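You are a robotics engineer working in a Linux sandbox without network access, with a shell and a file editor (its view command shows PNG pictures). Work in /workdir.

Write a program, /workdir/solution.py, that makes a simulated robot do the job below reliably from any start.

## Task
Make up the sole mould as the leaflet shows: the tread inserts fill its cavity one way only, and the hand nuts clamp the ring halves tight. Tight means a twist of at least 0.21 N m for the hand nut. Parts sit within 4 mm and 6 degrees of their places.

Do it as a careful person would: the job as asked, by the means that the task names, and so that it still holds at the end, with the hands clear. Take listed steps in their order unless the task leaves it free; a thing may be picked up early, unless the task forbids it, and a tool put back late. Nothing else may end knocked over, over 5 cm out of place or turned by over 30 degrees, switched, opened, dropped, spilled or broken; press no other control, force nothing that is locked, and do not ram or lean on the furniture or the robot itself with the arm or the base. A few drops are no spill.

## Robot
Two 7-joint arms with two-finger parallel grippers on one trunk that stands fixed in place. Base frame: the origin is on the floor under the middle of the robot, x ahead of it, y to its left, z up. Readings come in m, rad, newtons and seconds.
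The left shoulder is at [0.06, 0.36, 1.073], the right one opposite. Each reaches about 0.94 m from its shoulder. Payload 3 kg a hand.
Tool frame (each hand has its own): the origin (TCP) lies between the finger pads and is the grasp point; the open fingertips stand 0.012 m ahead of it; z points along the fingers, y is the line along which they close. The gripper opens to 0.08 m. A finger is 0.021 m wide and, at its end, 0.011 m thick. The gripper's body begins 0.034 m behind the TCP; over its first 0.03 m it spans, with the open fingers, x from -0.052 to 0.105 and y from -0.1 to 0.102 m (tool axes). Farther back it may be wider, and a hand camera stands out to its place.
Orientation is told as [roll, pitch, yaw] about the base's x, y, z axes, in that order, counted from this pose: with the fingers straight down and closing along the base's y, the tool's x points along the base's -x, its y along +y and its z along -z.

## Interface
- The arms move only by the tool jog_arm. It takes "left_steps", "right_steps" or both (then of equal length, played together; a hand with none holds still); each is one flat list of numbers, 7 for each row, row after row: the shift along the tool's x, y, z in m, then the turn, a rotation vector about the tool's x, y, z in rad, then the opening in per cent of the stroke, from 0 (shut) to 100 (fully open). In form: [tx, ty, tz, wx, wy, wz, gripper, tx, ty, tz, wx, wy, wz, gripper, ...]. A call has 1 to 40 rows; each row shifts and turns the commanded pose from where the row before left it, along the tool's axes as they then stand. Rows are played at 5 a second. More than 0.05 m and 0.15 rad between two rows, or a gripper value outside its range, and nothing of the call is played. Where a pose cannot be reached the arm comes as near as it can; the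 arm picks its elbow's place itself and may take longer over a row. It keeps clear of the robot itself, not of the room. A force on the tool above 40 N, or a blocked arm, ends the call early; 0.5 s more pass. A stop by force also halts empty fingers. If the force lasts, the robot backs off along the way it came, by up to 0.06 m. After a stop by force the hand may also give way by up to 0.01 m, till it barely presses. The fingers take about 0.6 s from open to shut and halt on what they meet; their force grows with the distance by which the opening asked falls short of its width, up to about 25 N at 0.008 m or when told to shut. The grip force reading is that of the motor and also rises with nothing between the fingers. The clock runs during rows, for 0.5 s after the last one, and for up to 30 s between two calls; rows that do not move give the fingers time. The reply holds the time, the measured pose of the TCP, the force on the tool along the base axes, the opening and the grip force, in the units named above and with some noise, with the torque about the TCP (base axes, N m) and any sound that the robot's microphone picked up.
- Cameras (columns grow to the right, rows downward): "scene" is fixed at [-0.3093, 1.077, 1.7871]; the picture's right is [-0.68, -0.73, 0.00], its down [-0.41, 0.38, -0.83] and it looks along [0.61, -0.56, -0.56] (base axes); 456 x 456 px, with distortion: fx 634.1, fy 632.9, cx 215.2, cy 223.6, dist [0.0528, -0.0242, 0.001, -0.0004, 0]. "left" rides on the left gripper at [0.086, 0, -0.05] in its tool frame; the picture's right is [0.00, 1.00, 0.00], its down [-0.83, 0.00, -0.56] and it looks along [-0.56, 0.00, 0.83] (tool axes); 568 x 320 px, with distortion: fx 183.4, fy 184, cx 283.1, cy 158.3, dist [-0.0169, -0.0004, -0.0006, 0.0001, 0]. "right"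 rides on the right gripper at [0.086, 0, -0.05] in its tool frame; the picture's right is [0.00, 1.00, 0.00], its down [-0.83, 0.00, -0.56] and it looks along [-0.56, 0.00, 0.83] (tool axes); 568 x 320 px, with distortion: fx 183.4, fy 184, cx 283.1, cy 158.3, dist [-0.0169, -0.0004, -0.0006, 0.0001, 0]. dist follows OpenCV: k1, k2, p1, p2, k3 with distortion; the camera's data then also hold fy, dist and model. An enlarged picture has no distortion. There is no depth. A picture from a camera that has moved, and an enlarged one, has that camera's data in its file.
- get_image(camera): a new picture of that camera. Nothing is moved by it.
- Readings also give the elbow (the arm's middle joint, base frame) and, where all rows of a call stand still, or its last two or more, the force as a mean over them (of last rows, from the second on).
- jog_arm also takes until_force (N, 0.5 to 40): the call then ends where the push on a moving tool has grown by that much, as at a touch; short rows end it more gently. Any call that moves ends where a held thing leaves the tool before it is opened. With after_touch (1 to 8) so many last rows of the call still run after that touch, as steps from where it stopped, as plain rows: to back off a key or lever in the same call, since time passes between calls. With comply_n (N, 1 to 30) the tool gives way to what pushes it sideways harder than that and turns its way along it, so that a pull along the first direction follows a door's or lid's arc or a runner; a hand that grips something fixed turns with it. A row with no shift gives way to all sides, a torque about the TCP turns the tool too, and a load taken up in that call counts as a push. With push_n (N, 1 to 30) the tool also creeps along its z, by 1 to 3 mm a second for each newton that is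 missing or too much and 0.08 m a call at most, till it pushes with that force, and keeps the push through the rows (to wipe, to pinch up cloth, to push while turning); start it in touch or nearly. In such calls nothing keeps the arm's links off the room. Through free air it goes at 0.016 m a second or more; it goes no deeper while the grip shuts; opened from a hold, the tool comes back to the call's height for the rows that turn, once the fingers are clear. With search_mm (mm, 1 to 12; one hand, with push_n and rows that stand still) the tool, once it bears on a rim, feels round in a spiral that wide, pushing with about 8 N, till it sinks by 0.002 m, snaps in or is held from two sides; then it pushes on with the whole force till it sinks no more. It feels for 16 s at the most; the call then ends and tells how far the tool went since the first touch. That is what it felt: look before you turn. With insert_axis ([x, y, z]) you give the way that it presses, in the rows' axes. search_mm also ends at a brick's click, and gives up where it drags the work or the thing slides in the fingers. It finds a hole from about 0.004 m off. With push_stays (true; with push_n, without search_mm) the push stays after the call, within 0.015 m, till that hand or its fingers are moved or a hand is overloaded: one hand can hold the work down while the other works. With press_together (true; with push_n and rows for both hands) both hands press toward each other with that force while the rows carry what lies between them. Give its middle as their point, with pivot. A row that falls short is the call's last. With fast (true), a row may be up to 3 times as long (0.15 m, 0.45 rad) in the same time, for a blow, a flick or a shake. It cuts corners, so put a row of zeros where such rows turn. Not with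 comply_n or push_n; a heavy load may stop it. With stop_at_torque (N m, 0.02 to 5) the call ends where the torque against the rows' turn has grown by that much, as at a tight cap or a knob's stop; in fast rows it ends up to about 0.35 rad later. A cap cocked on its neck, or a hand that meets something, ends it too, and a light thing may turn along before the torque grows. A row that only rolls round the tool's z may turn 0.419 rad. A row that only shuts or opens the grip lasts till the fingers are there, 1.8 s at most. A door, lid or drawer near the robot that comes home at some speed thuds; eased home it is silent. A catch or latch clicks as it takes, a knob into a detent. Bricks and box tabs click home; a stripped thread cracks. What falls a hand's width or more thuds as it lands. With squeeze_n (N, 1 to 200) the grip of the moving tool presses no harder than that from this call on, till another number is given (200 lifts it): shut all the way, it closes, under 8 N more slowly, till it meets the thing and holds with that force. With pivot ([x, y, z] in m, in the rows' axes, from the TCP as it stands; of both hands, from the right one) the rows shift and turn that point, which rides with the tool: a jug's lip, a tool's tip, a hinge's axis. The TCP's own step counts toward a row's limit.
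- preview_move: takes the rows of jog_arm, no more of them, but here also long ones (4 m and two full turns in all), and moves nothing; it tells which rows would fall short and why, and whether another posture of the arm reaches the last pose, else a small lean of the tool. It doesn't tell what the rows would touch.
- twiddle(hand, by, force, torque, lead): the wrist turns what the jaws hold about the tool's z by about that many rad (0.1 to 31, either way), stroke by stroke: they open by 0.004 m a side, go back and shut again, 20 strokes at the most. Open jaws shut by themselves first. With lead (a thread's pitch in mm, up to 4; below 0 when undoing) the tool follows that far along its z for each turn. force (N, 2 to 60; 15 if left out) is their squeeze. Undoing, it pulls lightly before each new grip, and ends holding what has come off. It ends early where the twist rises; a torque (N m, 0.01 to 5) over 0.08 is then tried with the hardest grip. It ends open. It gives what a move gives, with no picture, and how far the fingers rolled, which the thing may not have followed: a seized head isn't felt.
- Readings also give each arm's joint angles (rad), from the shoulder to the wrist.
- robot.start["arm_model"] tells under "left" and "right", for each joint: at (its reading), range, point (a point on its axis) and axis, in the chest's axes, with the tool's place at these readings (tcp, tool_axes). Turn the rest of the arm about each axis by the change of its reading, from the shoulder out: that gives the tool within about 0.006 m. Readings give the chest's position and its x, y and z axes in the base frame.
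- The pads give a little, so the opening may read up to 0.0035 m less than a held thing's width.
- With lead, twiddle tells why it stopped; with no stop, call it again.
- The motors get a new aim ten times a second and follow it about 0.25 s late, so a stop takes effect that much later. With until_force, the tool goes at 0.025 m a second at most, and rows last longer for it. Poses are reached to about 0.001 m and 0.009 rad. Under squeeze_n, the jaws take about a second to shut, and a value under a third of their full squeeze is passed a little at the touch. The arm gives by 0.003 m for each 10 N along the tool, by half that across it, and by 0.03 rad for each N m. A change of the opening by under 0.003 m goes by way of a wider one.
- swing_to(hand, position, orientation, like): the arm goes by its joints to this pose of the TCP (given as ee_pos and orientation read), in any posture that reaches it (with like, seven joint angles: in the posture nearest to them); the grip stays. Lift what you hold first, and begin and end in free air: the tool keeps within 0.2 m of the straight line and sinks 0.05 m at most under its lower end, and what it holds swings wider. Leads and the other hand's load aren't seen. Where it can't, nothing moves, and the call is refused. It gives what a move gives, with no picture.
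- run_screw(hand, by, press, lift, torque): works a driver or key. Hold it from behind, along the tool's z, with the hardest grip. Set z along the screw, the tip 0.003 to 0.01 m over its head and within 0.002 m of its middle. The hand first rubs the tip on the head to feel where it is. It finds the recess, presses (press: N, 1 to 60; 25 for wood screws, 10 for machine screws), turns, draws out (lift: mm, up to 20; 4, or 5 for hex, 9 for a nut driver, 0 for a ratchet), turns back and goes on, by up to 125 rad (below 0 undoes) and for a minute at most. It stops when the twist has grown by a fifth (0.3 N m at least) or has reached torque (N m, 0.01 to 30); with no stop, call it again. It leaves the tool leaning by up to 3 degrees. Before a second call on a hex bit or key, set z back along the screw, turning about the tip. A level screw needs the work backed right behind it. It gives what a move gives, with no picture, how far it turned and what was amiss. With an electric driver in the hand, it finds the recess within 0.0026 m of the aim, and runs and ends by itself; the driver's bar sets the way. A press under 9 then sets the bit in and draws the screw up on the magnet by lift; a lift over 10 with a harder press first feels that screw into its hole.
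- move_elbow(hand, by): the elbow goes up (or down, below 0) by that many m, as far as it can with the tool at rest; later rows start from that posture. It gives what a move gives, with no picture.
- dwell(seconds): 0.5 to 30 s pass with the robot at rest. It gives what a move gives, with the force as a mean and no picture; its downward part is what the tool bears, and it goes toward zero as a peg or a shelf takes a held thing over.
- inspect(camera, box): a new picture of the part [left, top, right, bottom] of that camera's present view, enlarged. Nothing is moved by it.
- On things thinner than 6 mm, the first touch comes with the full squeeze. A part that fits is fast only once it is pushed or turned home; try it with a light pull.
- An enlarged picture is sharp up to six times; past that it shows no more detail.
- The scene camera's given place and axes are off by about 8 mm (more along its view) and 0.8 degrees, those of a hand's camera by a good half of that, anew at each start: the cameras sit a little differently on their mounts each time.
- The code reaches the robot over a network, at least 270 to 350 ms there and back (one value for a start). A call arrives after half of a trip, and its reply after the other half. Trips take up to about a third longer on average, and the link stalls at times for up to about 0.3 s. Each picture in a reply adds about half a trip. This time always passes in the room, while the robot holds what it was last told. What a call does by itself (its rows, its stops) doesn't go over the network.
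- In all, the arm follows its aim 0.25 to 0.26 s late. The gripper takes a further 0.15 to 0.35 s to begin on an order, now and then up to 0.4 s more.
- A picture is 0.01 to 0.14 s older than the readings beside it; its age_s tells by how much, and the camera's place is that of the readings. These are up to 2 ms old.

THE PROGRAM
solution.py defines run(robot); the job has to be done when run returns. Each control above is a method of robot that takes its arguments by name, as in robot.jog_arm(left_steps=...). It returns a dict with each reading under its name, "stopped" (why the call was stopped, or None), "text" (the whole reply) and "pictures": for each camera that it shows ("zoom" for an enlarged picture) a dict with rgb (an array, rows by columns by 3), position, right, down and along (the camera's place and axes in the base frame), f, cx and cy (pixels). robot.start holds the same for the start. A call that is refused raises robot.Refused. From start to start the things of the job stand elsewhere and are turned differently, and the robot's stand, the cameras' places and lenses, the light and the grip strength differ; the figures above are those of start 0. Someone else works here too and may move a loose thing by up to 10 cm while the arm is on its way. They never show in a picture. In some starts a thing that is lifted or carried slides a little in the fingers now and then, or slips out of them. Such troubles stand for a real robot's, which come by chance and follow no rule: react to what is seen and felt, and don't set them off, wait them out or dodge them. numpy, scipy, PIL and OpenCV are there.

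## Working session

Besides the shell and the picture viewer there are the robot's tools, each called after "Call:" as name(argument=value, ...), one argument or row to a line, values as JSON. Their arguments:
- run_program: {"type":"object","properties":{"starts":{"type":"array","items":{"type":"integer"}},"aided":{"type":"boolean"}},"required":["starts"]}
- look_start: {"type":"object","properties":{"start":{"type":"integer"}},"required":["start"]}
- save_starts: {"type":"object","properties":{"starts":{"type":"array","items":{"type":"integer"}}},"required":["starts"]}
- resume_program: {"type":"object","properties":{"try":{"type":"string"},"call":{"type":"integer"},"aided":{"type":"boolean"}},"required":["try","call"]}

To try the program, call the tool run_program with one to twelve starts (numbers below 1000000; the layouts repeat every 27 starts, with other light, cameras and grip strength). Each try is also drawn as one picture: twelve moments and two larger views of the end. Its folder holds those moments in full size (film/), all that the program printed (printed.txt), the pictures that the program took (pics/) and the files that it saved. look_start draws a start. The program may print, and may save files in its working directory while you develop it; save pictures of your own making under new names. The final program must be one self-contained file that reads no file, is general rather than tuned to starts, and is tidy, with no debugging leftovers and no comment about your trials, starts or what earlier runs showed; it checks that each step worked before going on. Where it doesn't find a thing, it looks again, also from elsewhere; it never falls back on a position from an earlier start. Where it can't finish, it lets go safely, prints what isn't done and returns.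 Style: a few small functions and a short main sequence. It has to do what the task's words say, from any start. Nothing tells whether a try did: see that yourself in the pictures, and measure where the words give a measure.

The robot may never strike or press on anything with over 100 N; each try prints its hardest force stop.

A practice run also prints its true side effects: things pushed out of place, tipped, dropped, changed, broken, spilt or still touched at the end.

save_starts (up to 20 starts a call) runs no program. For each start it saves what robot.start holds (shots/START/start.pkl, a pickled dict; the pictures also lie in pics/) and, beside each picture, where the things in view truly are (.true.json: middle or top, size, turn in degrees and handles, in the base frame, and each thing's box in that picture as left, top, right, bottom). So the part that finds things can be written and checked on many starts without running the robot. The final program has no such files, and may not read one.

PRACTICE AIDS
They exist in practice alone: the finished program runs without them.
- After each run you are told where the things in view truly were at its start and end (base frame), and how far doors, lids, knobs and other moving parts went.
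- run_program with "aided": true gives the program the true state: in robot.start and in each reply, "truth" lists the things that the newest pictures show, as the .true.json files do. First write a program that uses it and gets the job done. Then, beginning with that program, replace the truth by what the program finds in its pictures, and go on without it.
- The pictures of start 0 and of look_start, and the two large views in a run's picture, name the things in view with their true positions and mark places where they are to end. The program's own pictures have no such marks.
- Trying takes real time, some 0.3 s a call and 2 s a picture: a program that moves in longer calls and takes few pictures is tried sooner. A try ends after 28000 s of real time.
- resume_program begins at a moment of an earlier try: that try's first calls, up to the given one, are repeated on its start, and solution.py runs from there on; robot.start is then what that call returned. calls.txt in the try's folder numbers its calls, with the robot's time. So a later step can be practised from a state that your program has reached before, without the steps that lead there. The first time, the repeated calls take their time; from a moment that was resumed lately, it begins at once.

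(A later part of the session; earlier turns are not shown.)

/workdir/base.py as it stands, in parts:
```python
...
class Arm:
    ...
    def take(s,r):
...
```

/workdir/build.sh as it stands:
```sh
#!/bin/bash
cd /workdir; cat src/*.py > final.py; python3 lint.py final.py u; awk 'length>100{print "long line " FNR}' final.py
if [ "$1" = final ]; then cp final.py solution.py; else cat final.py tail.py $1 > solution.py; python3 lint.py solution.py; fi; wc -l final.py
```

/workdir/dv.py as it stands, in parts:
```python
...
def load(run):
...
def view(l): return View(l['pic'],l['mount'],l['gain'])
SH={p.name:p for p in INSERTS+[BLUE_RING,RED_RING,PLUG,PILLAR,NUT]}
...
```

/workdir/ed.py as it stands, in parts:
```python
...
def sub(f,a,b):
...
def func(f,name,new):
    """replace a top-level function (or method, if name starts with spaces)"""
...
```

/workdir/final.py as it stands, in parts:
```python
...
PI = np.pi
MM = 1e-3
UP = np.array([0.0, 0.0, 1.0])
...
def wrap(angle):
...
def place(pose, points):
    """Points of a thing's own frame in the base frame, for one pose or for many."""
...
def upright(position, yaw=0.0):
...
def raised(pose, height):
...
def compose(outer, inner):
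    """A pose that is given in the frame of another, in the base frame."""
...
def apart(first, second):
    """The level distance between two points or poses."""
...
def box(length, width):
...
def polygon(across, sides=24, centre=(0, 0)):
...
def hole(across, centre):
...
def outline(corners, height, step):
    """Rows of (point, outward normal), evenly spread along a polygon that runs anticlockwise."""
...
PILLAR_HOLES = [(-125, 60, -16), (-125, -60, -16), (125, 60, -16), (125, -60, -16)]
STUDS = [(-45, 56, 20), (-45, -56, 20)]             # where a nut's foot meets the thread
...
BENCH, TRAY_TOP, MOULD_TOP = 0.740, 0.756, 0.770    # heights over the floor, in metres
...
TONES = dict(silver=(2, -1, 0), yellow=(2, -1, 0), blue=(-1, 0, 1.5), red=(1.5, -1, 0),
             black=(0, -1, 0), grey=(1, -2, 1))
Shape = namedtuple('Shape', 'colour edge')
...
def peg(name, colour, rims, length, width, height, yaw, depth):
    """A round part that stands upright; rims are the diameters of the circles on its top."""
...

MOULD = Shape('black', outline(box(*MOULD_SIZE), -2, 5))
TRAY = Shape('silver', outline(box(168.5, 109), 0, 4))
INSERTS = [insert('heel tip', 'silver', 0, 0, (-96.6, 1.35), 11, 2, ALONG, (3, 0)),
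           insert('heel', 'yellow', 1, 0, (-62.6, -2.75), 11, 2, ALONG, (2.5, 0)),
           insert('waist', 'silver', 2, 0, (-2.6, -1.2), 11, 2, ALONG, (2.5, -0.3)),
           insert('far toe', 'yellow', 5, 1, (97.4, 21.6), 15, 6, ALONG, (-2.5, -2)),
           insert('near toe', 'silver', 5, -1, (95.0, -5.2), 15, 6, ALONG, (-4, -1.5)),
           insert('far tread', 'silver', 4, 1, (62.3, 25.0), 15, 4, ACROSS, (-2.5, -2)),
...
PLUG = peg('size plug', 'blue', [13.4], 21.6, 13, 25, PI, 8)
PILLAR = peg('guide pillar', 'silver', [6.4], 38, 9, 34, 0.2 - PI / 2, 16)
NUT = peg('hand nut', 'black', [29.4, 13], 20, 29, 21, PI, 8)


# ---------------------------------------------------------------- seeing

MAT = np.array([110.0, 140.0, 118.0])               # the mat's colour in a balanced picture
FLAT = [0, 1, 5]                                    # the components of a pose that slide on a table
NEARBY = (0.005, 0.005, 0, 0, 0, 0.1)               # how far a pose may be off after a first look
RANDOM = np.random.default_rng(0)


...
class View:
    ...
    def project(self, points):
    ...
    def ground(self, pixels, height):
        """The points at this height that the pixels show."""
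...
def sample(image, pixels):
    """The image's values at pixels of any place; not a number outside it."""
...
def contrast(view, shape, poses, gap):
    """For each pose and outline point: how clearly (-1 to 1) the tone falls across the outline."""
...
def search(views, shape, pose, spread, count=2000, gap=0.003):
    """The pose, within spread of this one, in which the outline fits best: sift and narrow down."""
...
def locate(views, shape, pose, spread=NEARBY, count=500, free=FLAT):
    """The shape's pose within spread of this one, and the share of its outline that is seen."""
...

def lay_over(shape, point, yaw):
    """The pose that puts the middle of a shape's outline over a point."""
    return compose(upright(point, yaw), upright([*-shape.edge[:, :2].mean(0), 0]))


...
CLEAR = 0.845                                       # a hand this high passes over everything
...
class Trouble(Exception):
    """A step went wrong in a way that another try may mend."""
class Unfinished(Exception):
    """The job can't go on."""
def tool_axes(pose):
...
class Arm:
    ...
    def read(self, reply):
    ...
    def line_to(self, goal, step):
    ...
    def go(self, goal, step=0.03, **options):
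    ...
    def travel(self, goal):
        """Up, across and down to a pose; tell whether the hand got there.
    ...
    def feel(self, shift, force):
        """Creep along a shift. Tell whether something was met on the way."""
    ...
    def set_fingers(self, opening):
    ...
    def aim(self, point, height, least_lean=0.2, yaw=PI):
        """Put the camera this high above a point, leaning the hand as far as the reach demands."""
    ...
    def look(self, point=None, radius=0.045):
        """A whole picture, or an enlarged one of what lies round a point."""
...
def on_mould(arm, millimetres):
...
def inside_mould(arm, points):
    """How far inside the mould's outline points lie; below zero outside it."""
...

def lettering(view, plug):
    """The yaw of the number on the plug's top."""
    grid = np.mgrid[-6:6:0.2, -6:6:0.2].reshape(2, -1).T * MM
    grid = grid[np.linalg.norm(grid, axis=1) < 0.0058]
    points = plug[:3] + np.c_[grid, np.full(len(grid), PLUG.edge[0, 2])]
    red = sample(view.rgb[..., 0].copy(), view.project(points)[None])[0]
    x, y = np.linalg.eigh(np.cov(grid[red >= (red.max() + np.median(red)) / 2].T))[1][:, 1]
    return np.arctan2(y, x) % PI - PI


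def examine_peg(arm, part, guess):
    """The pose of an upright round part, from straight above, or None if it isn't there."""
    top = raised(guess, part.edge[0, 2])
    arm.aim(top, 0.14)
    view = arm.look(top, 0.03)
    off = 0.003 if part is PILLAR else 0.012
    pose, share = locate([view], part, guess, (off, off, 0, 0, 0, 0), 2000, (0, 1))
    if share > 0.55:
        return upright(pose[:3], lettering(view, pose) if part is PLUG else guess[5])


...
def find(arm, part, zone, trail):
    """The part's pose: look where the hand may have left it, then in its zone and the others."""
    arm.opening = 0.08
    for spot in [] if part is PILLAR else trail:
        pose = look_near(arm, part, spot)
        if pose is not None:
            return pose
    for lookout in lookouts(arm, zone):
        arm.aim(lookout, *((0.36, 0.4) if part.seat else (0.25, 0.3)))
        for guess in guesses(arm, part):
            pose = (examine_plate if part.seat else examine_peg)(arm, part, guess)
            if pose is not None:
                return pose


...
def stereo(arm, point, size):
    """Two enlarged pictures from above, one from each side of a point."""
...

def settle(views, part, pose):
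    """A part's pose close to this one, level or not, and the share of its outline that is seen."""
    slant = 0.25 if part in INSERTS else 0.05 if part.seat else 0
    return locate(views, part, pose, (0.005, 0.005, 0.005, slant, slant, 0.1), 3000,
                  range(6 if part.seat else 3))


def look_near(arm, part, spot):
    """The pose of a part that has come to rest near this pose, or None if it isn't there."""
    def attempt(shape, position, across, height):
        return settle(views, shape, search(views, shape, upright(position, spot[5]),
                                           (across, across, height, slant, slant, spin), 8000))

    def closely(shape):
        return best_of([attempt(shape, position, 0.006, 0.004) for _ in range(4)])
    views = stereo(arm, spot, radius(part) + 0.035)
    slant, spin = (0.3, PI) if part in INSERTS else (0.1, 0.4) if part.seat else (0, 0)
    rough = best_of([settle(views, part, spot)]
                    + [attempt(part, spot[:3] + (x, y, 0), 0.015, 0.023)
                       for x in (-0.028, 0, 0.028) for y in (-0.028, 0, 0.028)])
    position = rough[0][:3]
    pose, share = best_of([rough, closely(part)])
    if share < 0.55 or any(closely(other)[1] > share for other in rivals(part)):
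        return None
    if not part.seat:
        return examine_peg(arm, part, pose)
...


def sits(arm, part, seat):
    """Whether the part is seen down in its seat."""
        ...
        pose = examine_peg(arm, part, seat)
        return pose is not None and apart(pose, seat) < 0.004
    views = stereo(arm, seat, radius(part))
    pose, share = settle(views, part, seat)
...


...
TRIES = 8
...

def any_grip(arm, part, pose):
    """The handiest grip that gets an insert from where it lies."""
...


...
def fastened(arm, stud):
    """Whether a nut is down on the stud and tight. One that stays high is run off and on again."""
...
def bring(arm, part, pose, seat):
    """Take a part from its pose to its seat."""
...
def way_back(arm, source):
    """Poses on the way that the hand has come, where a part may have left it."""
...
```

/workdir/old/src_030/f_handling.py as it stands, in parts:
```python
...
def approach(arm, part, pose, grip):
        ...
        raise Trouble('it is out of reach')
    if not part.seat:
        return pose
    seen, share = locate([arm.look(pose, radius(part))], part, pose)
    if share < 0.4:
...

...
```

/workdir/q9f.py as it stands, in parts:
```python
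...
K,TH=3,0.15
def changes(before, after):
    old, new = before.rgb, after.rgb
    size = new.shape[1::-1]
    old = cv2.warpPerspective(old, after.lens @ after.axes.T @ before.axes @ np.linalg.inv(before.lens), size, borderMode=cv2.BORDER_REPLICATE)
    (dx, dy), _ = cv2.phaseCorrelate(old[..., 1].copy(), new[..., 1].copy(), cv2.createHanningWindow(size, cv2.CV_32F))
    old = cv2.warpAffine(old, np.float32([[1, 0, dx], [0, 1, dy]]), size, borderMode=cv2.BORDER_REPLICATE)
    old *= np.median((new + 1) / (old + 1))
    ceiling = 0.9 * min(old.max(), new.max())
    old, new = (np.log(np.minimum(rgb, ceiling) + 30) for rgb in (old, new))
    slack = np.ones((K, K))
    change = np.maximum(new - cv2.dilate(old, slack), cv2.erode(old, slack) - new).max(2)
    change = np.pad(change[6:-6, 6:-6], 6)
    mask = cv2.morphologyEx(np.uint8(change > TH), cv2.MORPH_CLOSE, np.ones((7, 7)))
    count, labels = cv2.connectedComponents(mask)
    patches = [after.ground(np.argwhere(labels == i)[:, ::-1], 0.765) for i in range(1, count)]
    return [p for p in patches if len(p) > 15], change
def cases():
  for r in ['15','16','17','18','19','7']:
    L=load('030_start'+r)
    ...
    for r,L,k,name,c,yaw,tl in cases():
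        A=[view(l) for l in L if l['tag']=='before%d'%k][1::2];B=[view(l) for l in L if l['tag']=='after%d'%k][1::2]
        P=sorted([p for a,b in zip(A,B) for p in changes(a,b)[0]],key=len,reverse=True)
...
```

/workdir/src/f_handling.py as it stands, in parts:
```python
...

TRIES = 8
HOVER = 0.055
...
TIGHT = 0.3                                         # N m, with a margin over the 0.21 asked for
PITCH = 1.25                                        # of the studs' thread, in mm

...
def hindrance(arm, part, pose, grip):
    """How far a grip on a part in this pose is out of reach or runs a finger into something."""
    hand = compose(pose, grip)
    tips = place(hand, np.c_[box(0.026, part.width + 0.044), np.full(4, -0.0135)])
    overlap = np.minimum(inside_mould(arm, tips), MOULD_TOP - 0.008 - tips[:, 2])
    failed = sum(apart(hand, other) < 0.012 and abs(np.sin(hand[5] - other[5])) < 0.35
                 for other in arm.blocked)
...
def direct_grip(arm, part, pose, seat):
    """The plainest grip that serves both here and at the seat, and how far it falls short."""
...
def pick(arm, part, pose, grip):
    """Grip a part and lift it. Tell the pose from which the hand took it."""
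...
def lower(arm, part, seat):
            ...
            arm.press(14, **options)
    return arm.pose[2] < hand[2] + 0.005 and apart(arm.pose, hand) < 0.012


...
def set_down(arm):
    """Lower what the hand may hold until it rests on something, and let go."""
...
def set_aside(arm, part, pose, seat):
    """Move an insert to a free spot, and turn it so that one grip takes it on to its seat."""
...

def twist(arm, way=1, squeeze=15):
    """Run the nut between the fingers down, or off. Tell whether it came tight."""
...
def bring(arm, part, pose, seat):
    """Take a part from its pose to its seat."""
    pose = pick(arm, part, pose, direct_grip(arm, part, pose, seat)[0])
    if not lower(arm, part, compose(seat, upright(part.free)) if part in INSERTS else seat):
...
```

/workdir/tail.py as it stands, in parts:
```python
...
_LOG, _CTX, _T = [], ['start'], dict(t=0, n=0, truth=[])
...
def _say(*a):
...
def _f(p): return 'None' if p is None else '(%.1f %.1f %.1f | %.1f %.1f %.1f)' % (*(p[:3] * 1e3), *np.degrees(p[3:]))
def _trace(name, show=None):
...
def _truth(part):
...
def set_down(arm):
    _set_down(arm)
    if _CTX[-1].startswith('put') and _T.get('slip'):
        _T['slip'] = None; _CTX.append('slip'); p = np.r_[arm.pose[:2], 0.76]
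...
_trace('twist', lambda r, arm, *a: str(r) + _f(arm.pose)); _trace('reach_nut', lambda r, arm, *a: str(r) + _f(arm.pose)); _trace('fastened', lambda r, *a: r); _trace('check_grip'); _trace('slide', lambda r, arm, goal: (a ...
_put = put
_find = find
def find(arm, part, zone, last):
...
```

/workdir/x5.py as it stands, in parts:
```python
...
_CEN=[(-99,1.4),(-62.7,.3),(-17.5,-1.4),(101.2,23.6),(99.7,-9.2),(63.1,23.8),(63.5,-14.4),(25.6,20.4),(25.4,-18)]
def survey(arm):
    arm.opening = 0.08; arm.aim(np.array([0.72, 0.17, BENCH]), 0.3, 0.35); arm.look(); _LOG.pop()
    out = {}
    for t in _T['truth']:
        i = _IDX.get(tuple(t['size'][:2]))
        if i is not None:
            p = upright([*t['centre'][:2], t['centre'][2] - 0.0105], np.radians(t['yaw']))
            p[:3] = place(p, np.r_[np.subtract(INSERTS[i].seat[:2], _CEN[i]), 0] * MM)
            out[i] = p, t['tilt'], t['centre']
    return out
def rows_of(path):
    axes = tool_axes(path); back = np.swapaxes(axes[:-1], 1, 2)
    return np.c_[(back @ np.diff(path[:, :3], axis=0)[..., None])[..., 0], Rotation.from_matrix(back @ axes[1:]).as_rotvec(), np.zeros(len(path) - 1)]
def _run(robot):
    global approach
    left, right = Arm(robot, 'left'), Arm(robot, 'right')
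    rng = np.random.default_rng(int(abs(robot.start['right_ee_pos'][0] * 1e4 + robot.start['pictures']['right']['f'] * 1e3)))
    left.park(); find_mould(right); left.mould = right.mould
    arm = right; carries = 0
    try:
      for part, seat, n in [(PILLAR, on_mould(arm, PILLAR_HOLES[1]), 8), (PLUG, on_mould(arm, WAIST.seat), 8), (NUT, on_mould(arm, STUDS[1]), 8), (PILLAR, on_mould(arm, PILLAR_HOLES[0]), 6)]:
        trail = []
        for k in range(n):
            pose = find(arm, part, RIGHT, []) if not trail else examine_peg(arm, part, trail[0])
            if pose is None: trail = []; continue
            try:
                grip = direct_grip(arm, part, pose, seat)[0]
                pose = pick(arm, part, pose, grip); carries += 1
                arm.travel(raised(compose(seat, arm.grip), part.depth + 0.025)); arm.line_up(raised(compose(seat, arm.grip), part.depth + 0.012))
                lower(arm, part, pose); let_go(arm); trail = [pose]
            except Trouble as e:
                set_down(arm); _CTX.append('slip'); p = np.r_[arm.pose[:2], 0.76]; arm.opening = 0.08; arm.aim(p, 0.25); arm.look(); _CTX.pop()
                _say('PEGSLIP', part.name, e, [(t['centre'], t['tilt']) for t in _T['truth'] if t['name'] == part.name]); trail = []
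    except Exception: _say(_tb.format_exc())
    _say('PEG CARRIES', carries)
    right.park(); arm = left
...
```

View /workdir/pics/b.png

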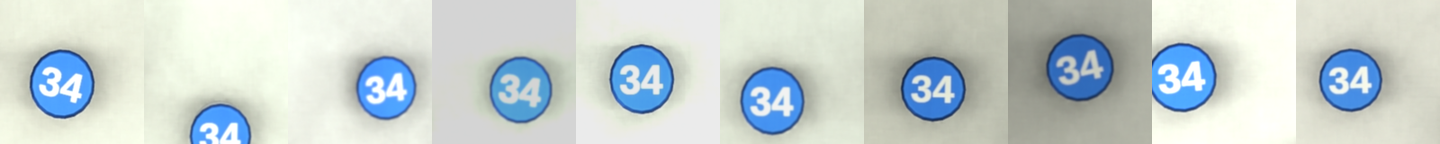

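```bash
cd /workdir && cat > r3.py <<'EOF'
from dv import *
for r in ['031_start3','031_start8','031_start9','031_start12','031_start13','031_start17','027_start2','027_start10','027_start11','027_start14']:
    L=load(r); S=[l for l in L if 'examine_peg:size plug' in l['tag'] and l.get('fits') and l['fits'][0][3]>0.55]
    for l in S[:2]:
        v=view(l); plug=l['fits'][0][2]; yaw=lettering(v,plug)
        grid = np.mgrid[-6:6:0.2, -6:6:0.2].reshape(2, -1).T * MM
        grid = grid[np.linalg.norm(grid, axis=1) < 0.0058]
        points = plug[:3] + np.c_[grid, np.full(len(grid), PLUG.edge[0, 2])]
        red = sample(v.rgb[..., 0].copy(), v.project(points)[None])[0]
        ink=grid[red >= (red.max() + np.median(red)) / 2]/MM
        c=np.cos(yaw);s=np.sin(yaw); q=ink@np.array([[c,-s],[s,c]]); m=q.mean(0); u,w=(q-m).T
        print(r,'%.0f'%np.degrees(yaw),m,np.array([(u**3).mean(),(u*u*w).mean(),(u*w*w).mean(),(w**3).mean()]))
EOF
python3 r3.py
```

```text
031_start3 -103 [-0.02 -0.05] [-0.38 -0.04 -0.91  0.58]
031_start3 -78 [ 0.13 -0.44] [-0.52 -0.13 -0.96  0.56]
031_start8 -90 [ 0.19 -0.29] [-0.4  -0.09 -0.96  0.52]
031_start8 -89 [ 0.29 -0.17] [-0.6  -0.05 -0.91  0.64]
031_start9 -84 [ 0.03 -0.  ] [-0.43 -0.14 -1.05  0.56]
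031_start9 -89 [-0.16  0.02] [-0.66 -0.04 -0.94  0.65]
031_start12 -98 [-0.01 -0.04] [-0.19 -0.11 -0.88  0.53]
031_start12 -92 [0.2  0.21] [-0.63 -0.11 -0.94  0.59]
031_start13 -90 [ 0.04 -0.05] [-0.09 -0.11 -0.99  0.53]
031_start13 -89 [-0.12  0.29] [-0.73 -0.18 -0.87  0.5 ]
031_start17 -90 [-0.06  0.04] [-0.28 -0.07 -0.95  0.54]
031_start17 -88 [-0.19  0.12] [-0.51 -0.07 -0.96  0.58]
027_start2 -92 [ 0.15 -0.31] [-0.47 -0.11 -1.08  0.46]
027_start2 -89 [-0.02  0.18] [-0.44 -0.06 -1.07  0.6 ]
027_start10 -79 [ 0.1 -0.2] [-0.34 -0.09 -1.07  0.49]
027_start10 -88 [0.25 0.16] [-0.76 -0.07 -0.96  0.64]
027_start11 -84 [-0.05 -0.02] [-0.4  -0.11 -0.99  0.49]
027_start11 -92 [-0.24  0.04] [-0.1  -0.12 -1.04  0.53]
027_start14 -89 [ 0.02 -0.06] [-0.38 -0.1  -0.99  0.52]
027_start14 -91 [-0.17  0.1 ] [-0.26 -0.24 -1.04  0.54]
```

```bash
cd /workdir && cat > e2.py <<'EOF'
from ed import *
# ---- parts
sub(B,"""             black=(0, -1, 0), grey=(1, -2, 1))""","""             navy=(-1.5, 0, 1.5), black=(-0.5, -0.2, -0.5), slate=(0, -1, 0), grey=(1, -2, 1))""")
sub(B,"MOULD = Shape('black',","MOULD = Shape('slate',")
sub(B,"""

MOULD = Shape(""","""

def silhouette_of(colour, *rims):
    return Shape(colour, np.vstack([outline(rim, 0, 1.5) for rim in rims]))


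MOULD = Shape(""")
sub(B,"silhouette_of(colour, *rims)","figure(colour, *rims)")
sub(B,"""NUT = peg('hand nut', 'black', [29.4, 13], 20, 29, 21, PI, 8)
""","""NUT = peg('hand nut', 'black', [29.4, 13], 20, 29, 21, PI, 8)

# How a round part looks from above once it has fallen, by the pitch that it has then.
LYING, FOOT_UP = PI / 2, PI
FALLEN = {PLUG.name: {FOOT_UP: figure('navy', polygon(13.6)),
                      LYING: figure('navy', box(21.6, 13.6))},
          PILLAR.name: {LYING: figure('silver', box(35, 4.5), box(37.5, 10)[::-1])},
          NUT.name: {FOOT_UP: figure('black', polygon(29.4), hole(18, (0, 0))),
                     LYING: figure('black', box(13, 29.4))}}
""")
# ---- vision
sub(C,'''def lay_over(''','''def changes(before, after):
    """The patches, as points near the mould's height, in which two pictures from a place differ."""
    new, size = after.rgb, after.rgb.shape[1::-1]
    warp = after.lens @ after.axes.T @ before.axes @ np.linalg.inv(before.lens)
    old = cv2.warpPerspective(before.rgb, warp, size, borderMode=cv2.BORDER_REPLICATE)
    shift, _ = cv2.phaseCorrelate(old[..., 1].copy(), new[..., 1].copy(),
                                  cv2.createHanningWindow(size, cv2.CV_32F))
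    old = cv2.warpAffine(old, np.c_[np.eye(2), shift], size, borderMode=cv2.BORDER_REPLICATE)
    old *= np.median((new + 1) / (old + 1))
    glare = 0.9 * min(old.max(), new.max())
    old, new = (np.log(np.minimum(rgb, glare) + 30) for rgb in (old, new))
    change = np.maximum(new - cv2.dilate(old, None), cv2.erode(old, None) - new).max(2)
    mask = np.pad(np.uint8(change[6:-6, 6:-6] > 0.2), 6)
    count, labels = cv2.connectedComponents(cv2.morphologyEx(mask, cv2.MORPH_CLOSE, np.ones((7, 7))))
    return [after.ground(np.argwhere(labels == i)[:, ::-1], 0.765) for i in range(1, count)]


def lay_over(''')
sub(C,"""    count, labels = cv2.connectedComponents(cv2.morphologyEx(mask, cv2.MORPH_CLOSE, np.ones((7, 7))))
""","""    mask = cv2.morphologyEx(mask, cv2.MORPH_CLOSE, np.ones((7, 7)))
    count, labels = cv2.connectedComponents(mask)
""")
# ---- finding
func(E,'lettering','''
def lettering(view, plug):
    """The yaw of the number on the plug's top, or None if there is none on it."""
    grid = np.mgrid[-6:6:0.2, -6:6:0.2].reshape(2, -1).T * MM
    grid = grid[np.linalg.norm(grid, axis=1) < 0.0058]
    points = plug[:3] + np.c_[grid, np.full(len(grid), PLUG.edge[0, 2])]
    red = sample(view.rgb[..., 0].copy(), view.project(points)[None])[0]
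    ink = grid[red >= (red.max() + np.median(red)) / 2]
    if np.percentile(red, 90) > np.median(red) + 50:
        axes = np.linalg.eigh(np.cov(ink.T))[1]
        across, along = ((ink - ink.mean(0)) @ axes).T
        x, y = axes[:, 1] * -np.sign(along @ across ** 2)   # the first digit is the broader one
        return np.arctan2(y, x)
''')
sub(E,"""    if share > 0.55:
        return upright(pose[:3], lettering(view, pose) if part is PLUG else guess[5])
""","""    yaw = lettering(view, pose) if part is PLUG else guess[5]
    if share > 0.55 and yaw is not None:
        return upright(pose[:3], yaw)
""")
sub(E,"""    for spot in [] if part is PILLAR else trail:
        pose = look_near(arm, part, spot)
""","""    for spot in trail:
        pose = (look_near if part.seat else look_for_peg)(arm, part, spot)
""")
func(E,'settle','''
def settle(views, part, pose):
    """A plate's pose close to this one, level or not, and the share of its outline that is seen."""
    slant = 0.25 if part in INSERTS else 0.05
    return locate(views, part, pose, (0.005, 0.005, 0.005, slant, slant, 0.1), 3000, range(6))
''')
sub(E,'"""The pose of a part that has come to rest near','"""The pose of a plate that has come to rest near')
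sub(E,"(0.3, PI) if part in INSERTS else (0.1, 0.4) if part.seat else (0, 0)","(0.3, PI) if part in INSERTS else (0.1, 0.4)")
sub(E,"""    if not part.seat:
        return examine_peg(arm, part, pose)
    flat""","    flat")
sub(E,'''def sits(''','''def survey(arm):
    """Pictures of the tray and of the mould, always from the same two places."""
    views, arm.opening = [], 0.08
    for y in (-0.26, 0):
        arm.aim(np.array([0.72, y, BENCH]), 0.28, 0.35)
        views.append(arm.look(np.array([0.7, y, TRAY_TOP]), 0.12))
    return views


def changed_since(arm, before):
    """The spots that have changed most since a survey."""
    patches = [patch for pair in zip(before, survey(arm)) for patch in changes(*pair)]
    return [patch.mean(0) for patch in sorted(patches, key=len)[:-5:-1] if len(patch) > 15]


def look_for_peg(arm, part, spot):
    """The pose of a round part that stands or lies loose near a spot, or None if there is none."""
    views = stereo(arm, spot, 0.045)
    fixed = place(arm.mould, np.multiply(PILLAR_HOLES + STUDS, MM))
    for pitch, shape in {0: part, **FALLEN[part.name]}.items():
        lying = pitch == LYING
        pose = search(views, shape, upright(spot + UP * 0.01 * (pitch == FOOT_UP), -1.1),
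                      (0.022, 0.022, 0.024, 0, 0, PI / 2 * lying), 25000)
        merit = np.mean([contrast(view, shape, pose[None], MM) for view in views])
        if not lying:
            pose, share = locate(views, shape, pose, (0.002, 0.002, 0.004, 0, 0, 0), 500, range(3))
            merit = (merit + share) / 2
        if merit > (0.35 if lying else 0.67) and min(apart(pose, at) for at in fixed) > 0.005:
            pose[4:] = pitch, pose[5] if lying else -PI / 2
            pose = pose if pitch else examine_peg(arm, part, pose)
            if pose is not None:
                return pose


def sits(''')
sub(E,"""        return pose is not None and apart(pose, seat) < 0.004
""","""        return pose is not None and apart(pose, seat) < 0.004 and abs(wrap(pose - seat)[5]) < 0.08
""")
# ---- handling
sub(F,"TRIES = 8","TRIES = 12")
sub(F,"""PITCH = 1.25  ""","""PERCH = (82, -62, 0)                                # on the mould, where a level hand has room
PITCH = 1.25  """)
sub(F,"part.width + 0.044","part.width + 0.054")
sub(F,"apart(hand, other) < 0.012 and","apart(hand, other) < 0.009 and")
sub(F,'''def twist(''','''def scoop(arm, hand, width):
    """Come down round something until the fingers touch what it rests on; grip it and lift it."""
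    arm.opening = width + 0.012
    if not arm.travel(np.r_[hand[:2], 0.825, hand[3:]]):
        raise Trouble('it is out of reach')
    arm.feel(UP * (BENCH + 0.008 - arm.pose[2]), 2)
    arm.go(raised(arm.pose, MM))
    arm.set_fingers(0)
    if abs(arm.width - width) > 0.004:
        arm.blocked.append(hand)
        raise Trouble('the fingers did not close on it')
    arm.holding, arm.blocked = True, []
    arm.go(raised(arm.pose, 0.02), 0.005)


def perch(arm, part, pose):
    """Move a round part that can't be taken as it is to the mould's near edge.

    One that has fallen is tipped by a quarter turn on the way, if the grip allows it.
    """
    def endwise(grip):
        return abs(np.sin(grip[5])) > 0.5

    def width(grip):
        return part.edge[0, 2] if lying and endwise(grip) else part.width

    def tips(grip):
        return pose[4] and grip[4] < 0 and (not lying or grip[5] == PI and grip[0] > 0)

    def cost(grip):
        hindered = hindrance(arm, part._replace(width=width(grip)), level, grip)
        return 1000 * hindered + abs(grip[4]) + 0.5 * endwise(grip) - 2 * bool(tips(grip))
    lying = pose[4] == LYING
    level = upright((*pose[:2], MOULD_TOP if inside_mould(arm, pose[:3]) > 0 else BENCH), pose[5])
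    grip = min((np.r_[off * np.cos(yaw), off * np.sin(yaw), 0.014, 0, lean, yaw]
                for yaw in np.arange(4) * PI / 2 for lean in (-0.2, 0, 0.3, 0.6)
                for off in (0.008 * lying, -0.008 * lying)), key=cost)
    scoop(arm, compose(level, grip), width(grip))
    stance = (grip[4] + PI / 2, PI) if tips(grip) else (grip[4], PI / 2 if endwise(grip) else PI)
    arm.travel(np.r_[on_mould(arm, PERCH)[:2], 0.87, 0, stance])
    arm.go(raised(arm.pose, -0.04), 0.01)
    set_down(arm)


def twist(''')
sub(F,"""    return arm.pose[2] < hand[2] + 0.005 and apart(arm.pose, hand) < 0.012
""","""    down = arm.pose[2] < hand[2] + 0.005 or part is NUT and arm.feel(UP * 0.004, 4)
    return down and apart(arm.pose, hand) < 0.012
""")
sub(F,'''    """Take a part from its pose to its seat."""
    pose = pick(''','''    """Take a part from its pose to its seat, or else to where it is easier to take."""
    grip, short = direct_grip(arm, part, pose, seat)
    if not part.seat and (pose[4] or hindrance(arm, part, pose, grip) > 0.002):
        return perch(arm, part, pose)
    if part in INSERTS and short > 0:
        pose = set_aside(arm, part, pose, seat)
    pose = pick(''')
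EOF
python3 e2.py && grep -n "def put" -A20 src/f_handling.py | head -5
```

```text
263:def put(arm, part, seat, zone):
264-    """Put a part in its seat and check it. After any trouble, look for it anew and try again."""
265-    trail = []
266-    for _ in range(TRIES):
267-        pose = find(arm, part, zone, trail)
```

```bash
cd /workdir && cat > e3.py <<'EOF'
from ed import *
sub(F,'''    """Take a part from its pose to its seat, or else to where it is easier to take."""
    grip, short = direct_grip(arm, part, pose, seat)
    if not part.seat and (pose[4] or hindrance(arm, part, pose, grip) > 0.002):
        return perch(arm, part, pose)
    if part in INSERTS and short > 0:
        pose = set_aside(arm, part, pose, seat)
    pose = pick(''','''    """Take a part from its pose to its seat."""
    pose = pick(''')
sub(F,'''def any_grip(''','''def awkward(arm, part, pose, seat):
    """Whether a round part has fallen, or stands where its usual grip does not get it."""
    return pose[4] or hindrance(arm, part, pose, direct_grip(arm, part, pose, seat)[0]) > 0.002


def any_grip(''')
func(F,'put','''
def put(arm, part, seat, zone):
    """Put a part in its seat and check it. After any trouble, look for it anew and try again."""
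    before, trail = None if part.seat else survey(arm), []
    for _ in range(TRIES):
        pose = find(arm, part, zone, trail)
        if pose is not None:
            try:
                if part in INSERTS and direct_grip(arm, part, pose, seat)[1] > 0:
                    pose = set_aside(arm, part, pose, seat)
                if not part.seat and awkward(arm, part, pose, seat):
                    perch(arm, part, pose)
                else:
                    bring(arm, part, pose, seat)
            except Trouble as trouble:
                print(f'{part.name}: {trouble}')
                set_down(arm)
            trail = way_back(arm, pose)
        if fastened(arm, seat) if part is NUT else sits(arm, part, seat):
            return
        if not part.seat:
            trail = changed_since(arm, before)
    raise Unfinished(f'the {part.name} ' + ('was not found' if pose is None else 'did not go in'))
''')
sub(T,"_put = put\n","""def _loose(part): return [t for t in _truth(part) if t[2] or min(apart(t[0], (x, y)) for x in (0.63, 0.75) for y in (-0.125, 0.125)) > 0.004 and (abs(t[0][0] - 0.698) > 0.006 or t[0][2] > 0.77 or part is not PILLAR)]
_trace('look_for_peg', lambda r, arm, part, spot: _f(r) + ' at ' + str(spot[:2] * 1e3) + str(_loose(part))); _trace('perch', lambda r, arm, *a: _f(arm.pose)); _trace('survey')
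_trace('scoop', lambda r, arm, hand, w: _f(hand) + ' -> z %.1f w %.1f/%.1f' % (arm.pose[2] * 1e3 - 20, arm.width * 1e3, w * 1e3)); _trace('changed_since', lambda r, *a: [tuple(np.round(p[:2] * 1e3).tolist()) for p in r])
_put = put
""")
sub(T,"""    if _CTX[-1].startswith('put') and _T.get('slip'):""","""    if _CTX[-1].startswith('put') and _T.get('slip') and 'insert' in _CTX[-1]:""")
EOF
python3 e3.py && cat > x6.py <<'EOF'

# forced drops of the round parts, once each, during the real job
_dropped = {}
_lower2 = lower
def lower(arm, part, seat):
    key = (part.name, round(seat[0], 2), round(seat[1], 2))
    if part.seat or key in _dropped or abs(seat[1]) > 0.15 or not arm.holding or 'lower' in _T.get('skip', ''): return _lower2(arm, part, seat)
    _dropped[key] = 1
    rng = np.random.default_rng(int(abs(arm.mount[3]) * 1e7) + len(_dropped))
    arm.go(raised(arm.pose, CLEAR - arm.pose[2]))
    goal = compose(seat, arm.grip); goal[2] = CLEAR
    step = rng.choice([0.025, 0.01]); f = rng.uniform(0, 0.9)
    path = arm.line_to(goal, step); n = int(f * len(path)); path = path[max(0, n - 25):n + int(0.08 / step)]
    if n > 25: arm.go(path[0]); n = 25
    axes = tool_axes(path); back = np.swapaxes(axes[:-1], 1, 2)
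    rows = np.c_[(back @ np.diff(path[:, :3], axis=0)[..., None])[..., 0], Rotation.from_matrix(back @ axes[1:]).as_rotvec(), np.zeros(len(path) - 1)]
    rows[min(max(n - 2, 0), len(rows) - 1):, 6] = (part.width + 0.004) / 0.0008
    arm.read(arm.robot.jog_arm(right_steps=rows.ravel().tolist())); arm.holding = False; arm.opening = part.width + 0.004
    _say('FORCED DROP', part.name, path[min(n, len(path) - 1)][:3] * 1e3)
    raise Trouble('it slipped out of the fingers (forced)')
EOF
./build.sh x6.py
```

```text
unused: ['run']
1145 final.py
```

```bash
cd /workdir && cat > r4.py <<'EOF'
import dv
from dv import *
import re
from q9f import cases
class Fake: pass
for r,L,k,name,c,yaw,tl in cases():
    if r not in ('17','18','7','15') or (k>1 and r!='7'): continue
    A=[view(l) for l in L if l['tag']=='before%d'%k][1::2];B=[view(l) for l in L if l['tag']=='after%d'%k][1::2]
    C=[l for l in L if l['tag']=='close%d'%k]; V=[view(l) for l in C]
    arm=Fake(); arm.mould=C[0]['mould']; arm.aim=lambda *a:None; arm.look=lambda *a:V[2]
    dv.survey=lambda arm:B; dv.stereo=lambda *a:V[:2]
    S=dv.changed_since(arm,A); s=min(S,key=lambda s:apart(s,c))
    p=dv.look_for_peg(arm,SH[name],s)
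    print(r,k,name,tl,len(S),None if p is None else ((p[:3]-c)*1e3,np.degrees(p[3:])),yaw,flush=True)
EOF
python3 r4.py
```

```text
15 0 size plug 90 4 (array([-0.69, -0.41, -1.42]), array([ 0.  , 90.  ,  6.89])) -83.0
15 1 guide pillar 90 4 (array([-0.2 , -1.73, -1.6 ]), array([  0.  ,  90.  , -86.58])) 2.0
17 0 size plug 0 4 (array([ -0.9 ,   0.02, -13.58]), array([  0.  ,   0.  , -88.51])) -89.0
17 1 guide pillar 116 3 (array([ -9.34, -22.13, -20.81]), array([  0.  ,  90.  , -84.76])) -149.0
18 0 size plug 90 3 (array([-0.36,  0.83,  1.72]), array([   0. ,   90. , -114.5])) -24.0
18 1 guide pillar 90 3 (array([-0.69,  0.4 , -5.07]), array([  0.  ,  90.  , -82.06])) -173.0
7 1 guide pillar 90 4 (array([-0.38, -0.64,  1.67]), array([  0.  ,  90.  , -26.32])) 63.0
7 2 guide pillar 90 4 (array([ 0.71, -0.13, -2.03]), array([  0.  ,  90.  , -11.42])) -102.0
7 3 guide pillar 90 4 (array([ 1.3 , -0.5 ,  2.28]), array([  0. ,  90. , -88.5])) -179.0
7 4 guide pillar 90 3 (array([-0.61,  6.05, 16.22]), array([   0.  ,   90.  , -134.25])) -44.0
```

```bash
cd /workdir && cat > r5.py <<'EOF'
import dv
from dv import *
from q9f import cases
for r,L,k,name,c,yaw,tl in cases():
    A=[view(l) for l in L if l['tag']=='before%d'%k][1::2];B=[view(l) for l in L if l['tag']=='after%d'%k][1::2]
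    mould=[l for l in L if l['tag']=='after%d'%k][0]['mould']
    class arm: pass
    arm.mould=mould; out=[]
    for i,(a,b) in enumerate(zip(A,B)):
        for p in dv.changes(a,b):
            px=b.project(p.mean(0)[None]); s=b.ground(px,0.778)[0]
            if inside_mould(arm,s)<0: s=b.ground(px,0.758)[0]
            if len(p)>15: out.append((len(p),i,apart(s,c)*1e3))
    print(r,k,name[:6],tl,'z%.0f'%(c[2]*1e3),' '.join('%d/%d:%.0f'%o for o in sorted(out)[::-1][:7]))
EOF
python3 r5.py
```

```text
15 0 size p 90 z777 748/1:1 521/0:336 65/1:77 44/1:91 41/1:174 36/1:259 29/0:387
15 1 guide  90 z775 1506/1:11 857/1:84 51/0:238 32/1:118 31/1:68 20/0:271 18/1:48
15 2 guide  0 z775 181/0:2 41/0:35 25/0:118 16/0:38
15 3 guide  0 z775 347/0:197 187/0:2 134/0:138 111/0:234 102/0:105 89/0:55 81/0:196
15 4 guide  0 z775 506/0:11 44/1:430 31/1:302 16/1:361 16/0:102
16 0 size p 90 z776 875/1:3 598/0:309 85/1:184 48/0:79 31/0:85 29/1:44 27/0:211
16 1 guide  90 z775 1050/1:4 72/1:66 61/1:38 58/0:334 46/0:463 20/0:360
16 2 guide  90 z775 1007/0:5 808/1:4 342/0:48 328/0:251 236/0:217 220/0:267 56/0:268
16 3 guide  90 z761 755/0:2 71/0:80 24/0:133 16/0:171
16 4 guide  90 z761 932/0:0 165/0:19
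17 0 size p 0 z781 884/0:2 721/1:2 567/0:205 50/0:254
17 1 guide  116 z772 1048/0:10 1028/1:5 57/0:177
17 2 guide  0 z775 197/0:2 56/0:27
17 3 guide  0 z789 1016/1:2 529/0:2 55/0:187 42/0:229
17 4 guide  0 z759 631/1:8 275/0:2 134/0:168
18 0 size p 90 z776 691/1:3 539/0:276 433/0:10
18 1 guide  90 z775 800/1:3 50/0:367 19/1:191
18 2 guide  90 z775 837/0:4 694/1:8 33/0:167 18/0:76 16/1:96
18 3 guide  0 z775 240/0:0 104/0:41 47/0:88
18 4 guide  0 z775 168/0:2 107/0:31
19 0 size p 90 z747 756/0:3 588/0:132 414/1:6
19 1 guide  90 z745 837/0:4 52/0:81 18/0:130 16/0:124
19 2 guide  0 z789 523/1:2 39/1:225 35/0:361 31/1:76 25/1:119 23/1:155 19/1:251
19 3 guide  0 z775 105/0:2 55/0:11 38/0:70
19 4 guide  90 z775 902/0:4 745/1:7 122/0:248 16/1:218
7 1 guide  90 z745 1015/1:14 834/0:4 86/1:145 55/0:39 35/0:143 27/1:187 24/1:294
7 2 guide  90 z775 1324/0:4 1035/1:3 40/1:27 36/0:215 18/0:287
7 3 guide  90 z745 889/0:2 839/1:11 59/0:143 50/0:185 42/0:110 41/1:105
7 4 guide  90 z745 897/0:7 138/0:178 21/1:321
```

```bash
cd /workdir && cat > e4.py <<'EOF'
from ed import *
func(B,'figure','''
def figure(colour, height, *rims):
    return Shape(colour, np.vstack([outline(rim, height, 1.5) for rim in rims]))
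''')
s=open(B).read(); i=s.index('FALLEN = {')
open(B,'w').write(s[:i]+'''FALLEN = {PLUG.name: {FOOT_UP: figure('navy', 21.6, polygon(13.6)),
                      LYING: figure('navy', 0, box(21.6, 13.6))},
          PILLAR.name: {LYING: figure('silver', 0, box(35, 4.5), box(37.5, 10)[::-1])},
          NUT.name: {FOOT_UP: figure('black', 13, polygon(29.4)),
                     LYING: figure('black', 0, box(13, 29.4))}}

''')
sub(C,'"""The patches, as points near the mould\'s height, in which two pictures from a place differ."""','"""The patches of pixels in which a picture differs from an earlier one from that place."""')
sub(C,"[after.ground(np.argwhere(labels == i)[:, ::-1], 0.765) for i","[np.argwhere(labels == i)[:, ::-1] for i")
func(E,'changed_since','''
def changed_since(arm, before):
    """The largest patches that have changed since a survey, with a point for each pixel."""
    patches = []
    for old, new in zip(before, survey(arm)):
        for pixels in changes(old, new):
            high, low = new.ground(pixels, MOULD_TOP + 0.008), new.ground(pixels, TRAY_TOP)
            patches.append(high if inside_mould(arm, high.mean(0)) > 0 else low)
    return [patch for patch in sorted(patches, key=len)[:-5:-1] if len(patch) > 60]
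''')
func(E,'look_for_peg','''
def look_for_peg(arm, part, patch):
    """The pose of a round part that stands or lies loose in a patch, or None if there is none."""
    views = stereo(arm, patch.mean(0), 0.045)
    fixed = place(arm.mould, np.multiply(PILLAR_HOLES + STUDS, MM))
    for pitch, shape in {0: part, **(FALLEN[part.name] if len(patch) > 350 else {})}.items():
        lying = pitch == LYING
        pose = search(views, shape, upright(patch.mean(0), -1.1),
                      (0.015, 0.015, 0.02, 0, 0, PI / 2 * lying), 20000)
        merit = np.mean([contrast(view, shape, pose[None], MM) for view in views])
        if not lying:
            pose, share = locate(views, shape, pose, (0.002, 0.002, 0.004, 0, 0, 0), 500, range(3))
            merit = (merit + share) / 2
        if merit > (0.35 if lying else 0.67) and min(apart(pose, at) for at in fixed) > 0.005:
            pose[4:] = pitch, pose[5] if lying else -PI / 2
            pose = pose if pitch else examine_peg(arm, part, pose)
            if pose is not None:
                return pose
''')
sub(T,"' at ' + str(spot[:2] * 1e3) +","' at ' + str(spot.mean(0)[:2] * 1e3) +")
sub(T,"[tuple(np.round(p[:2] * 1e3).tolist()) for p in r]","[(len(p), *np.round(p.mean(0)[:2] * 1e3).tolist()) for p in r]")
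EOF
python3 e4.py && ./build.sh x6.py && sed -i 's/s=min(S,key=lambda s:apart(s,c))/s=min(S,key=lambda s:apart(s.mean(0),c))/; /if r not in/d' r4.py && python3 r4.py | cut -c1-130
```

```text
unused: ['run']
1148 final.py
15 0 size plug 90 3 (array([-0.67, -0.51, -1.48]), array([ 0.  , 90.  ,  6.53])) -83.0
15 1 guide pillar 90 2 (array([-0.21, -1.63, -1.51]), array([  0.  ,  90.  , -86.36])) 2.0
15 2 guide pillar 0 1 (array([  0.27,  -0.5 , -21.89]), array([  0.,   0., -90.])) -90.0
15 3 guide pillar 0 4 (array([ -0.59,   0.48, -20.99]), array([  0.,   0., -90.])) -90.0
15 4 guide pillar 0 1 (array([ -0.01,   0.28, -19.49]), array([  0.,   0., -90.])) -90.0
16 0 size plug 90 3 (array([-0.36, -0.01,  0.06]), array([ 0.  , 90.  ,  3.49])) -87.0
16 1 guide pillar 90 3 (array([ 0.23, -0.2 , -0.43]), array([  0.  ,  90.  , -55.03])) -144.0
16 2 guide pillar 90 4 (array([-0.54, -2.01, -7.69]), array([   0.  ,   90.  , -107.85])) -17.0
16 3 guide pillar 90 2 (array([ 1.52, -1.65, -8.42]), array([   0.  ,   90.  , -101.55])) -11.0
16 4 guide pillar 90 2 (array([ 0.87, -2.58,  0.  ]), array([  0.  ,  90.  , -60.08])) -150.0
17 0 size plug 0 3 (array([ -0.87,   0.02, -13.57]), array([  0.  ,   0.  , -89.27])) -89.0
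17 1 guide pillar 116 2 (array([-10.79, -12.62,  -9.04]), array([  0.  ,  90.  , -78.59])) -149.0
17 2 guide pillar 0 1 (array([  1.37,   0.39, -20.54]), array([  0.,   0., -90.])) -90.0
17 3 guide pillar 0 2 (array([ -0.21,  -0.05, -21.79]), array([  0.,   0., -90.])) -90.0
17 4 guide pillar 0 3 (array([ -0.21,  -0.55, -15.47]), array([  0.,   0., -90.])) -91.0
18 0 size plug 90 3 (array([-0.37,  0.82,  1.61]), array([   0.  ,   90.  , -115.33])) -24.0
18 1 guide pillar 90 1 (array([-0.75,  0.52, -4.64]), array([  0.  ,  90.  , -81.51])) -173.0
18 2 guide pillar 90 2 (array([-0.25,  0.89, -8.05]), array([   0.  ,   90.  , -105.81])) -14.0
18 3 guide pillar 0 2 (array([  1.05,   1.71, -20.99]), array([  0.,   0., -90.])) -90.0
18 4 guide pillar 0 2 (array([ -0.17,   1.37, -20.96]), array([  0.,   0., -90.])) -89.0
19 0 size plug 90 3 (array([-1.32,  1.07,  0.13]), array([  0.  ,  90.  , -93.07])) -4.0
19 1 guide pillar 90 1 (array([-0.17, -0.45,  1.2 ]), array([ 0.  , 90.  ,  0.94])) -88.0
19 2 guide pillar 0 1 (array([ -1.09,   0.9 , -19.44]), array([  0.,   0., -90.])) -91.0
19 3 guide pillar 0 1 (array([ -0.85,   1.02, -20.2 ]), array([  0.,   0., -90.])) -90.0
19 4 guide pillar 90 3 (array([ 0.12,  1.32, -3.89]), array([   0.,   90., -122.])) -32.0
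7 1 guide pillar 90 3 (array([-0.34, -0.81,  1.47]), array([  0.  ,  90.  , -26.34])) 63.0
7 2 guide pillar 90 2 (array([ 0.8 , -0.06, -1.87]), array([  0.  ,  90.  , -11.63])) -102.0
7 3 guide pillar 90 2 (array([ 1.39, -0.4 , -0.14]), array([  0.  ,  90.  , -88.05])) -179.0
7 4 guide pillar 90 2 (array([-0.59,  6.23, 16.13]), array([   0.  ,   90.  , -134.33])) -44.0
```

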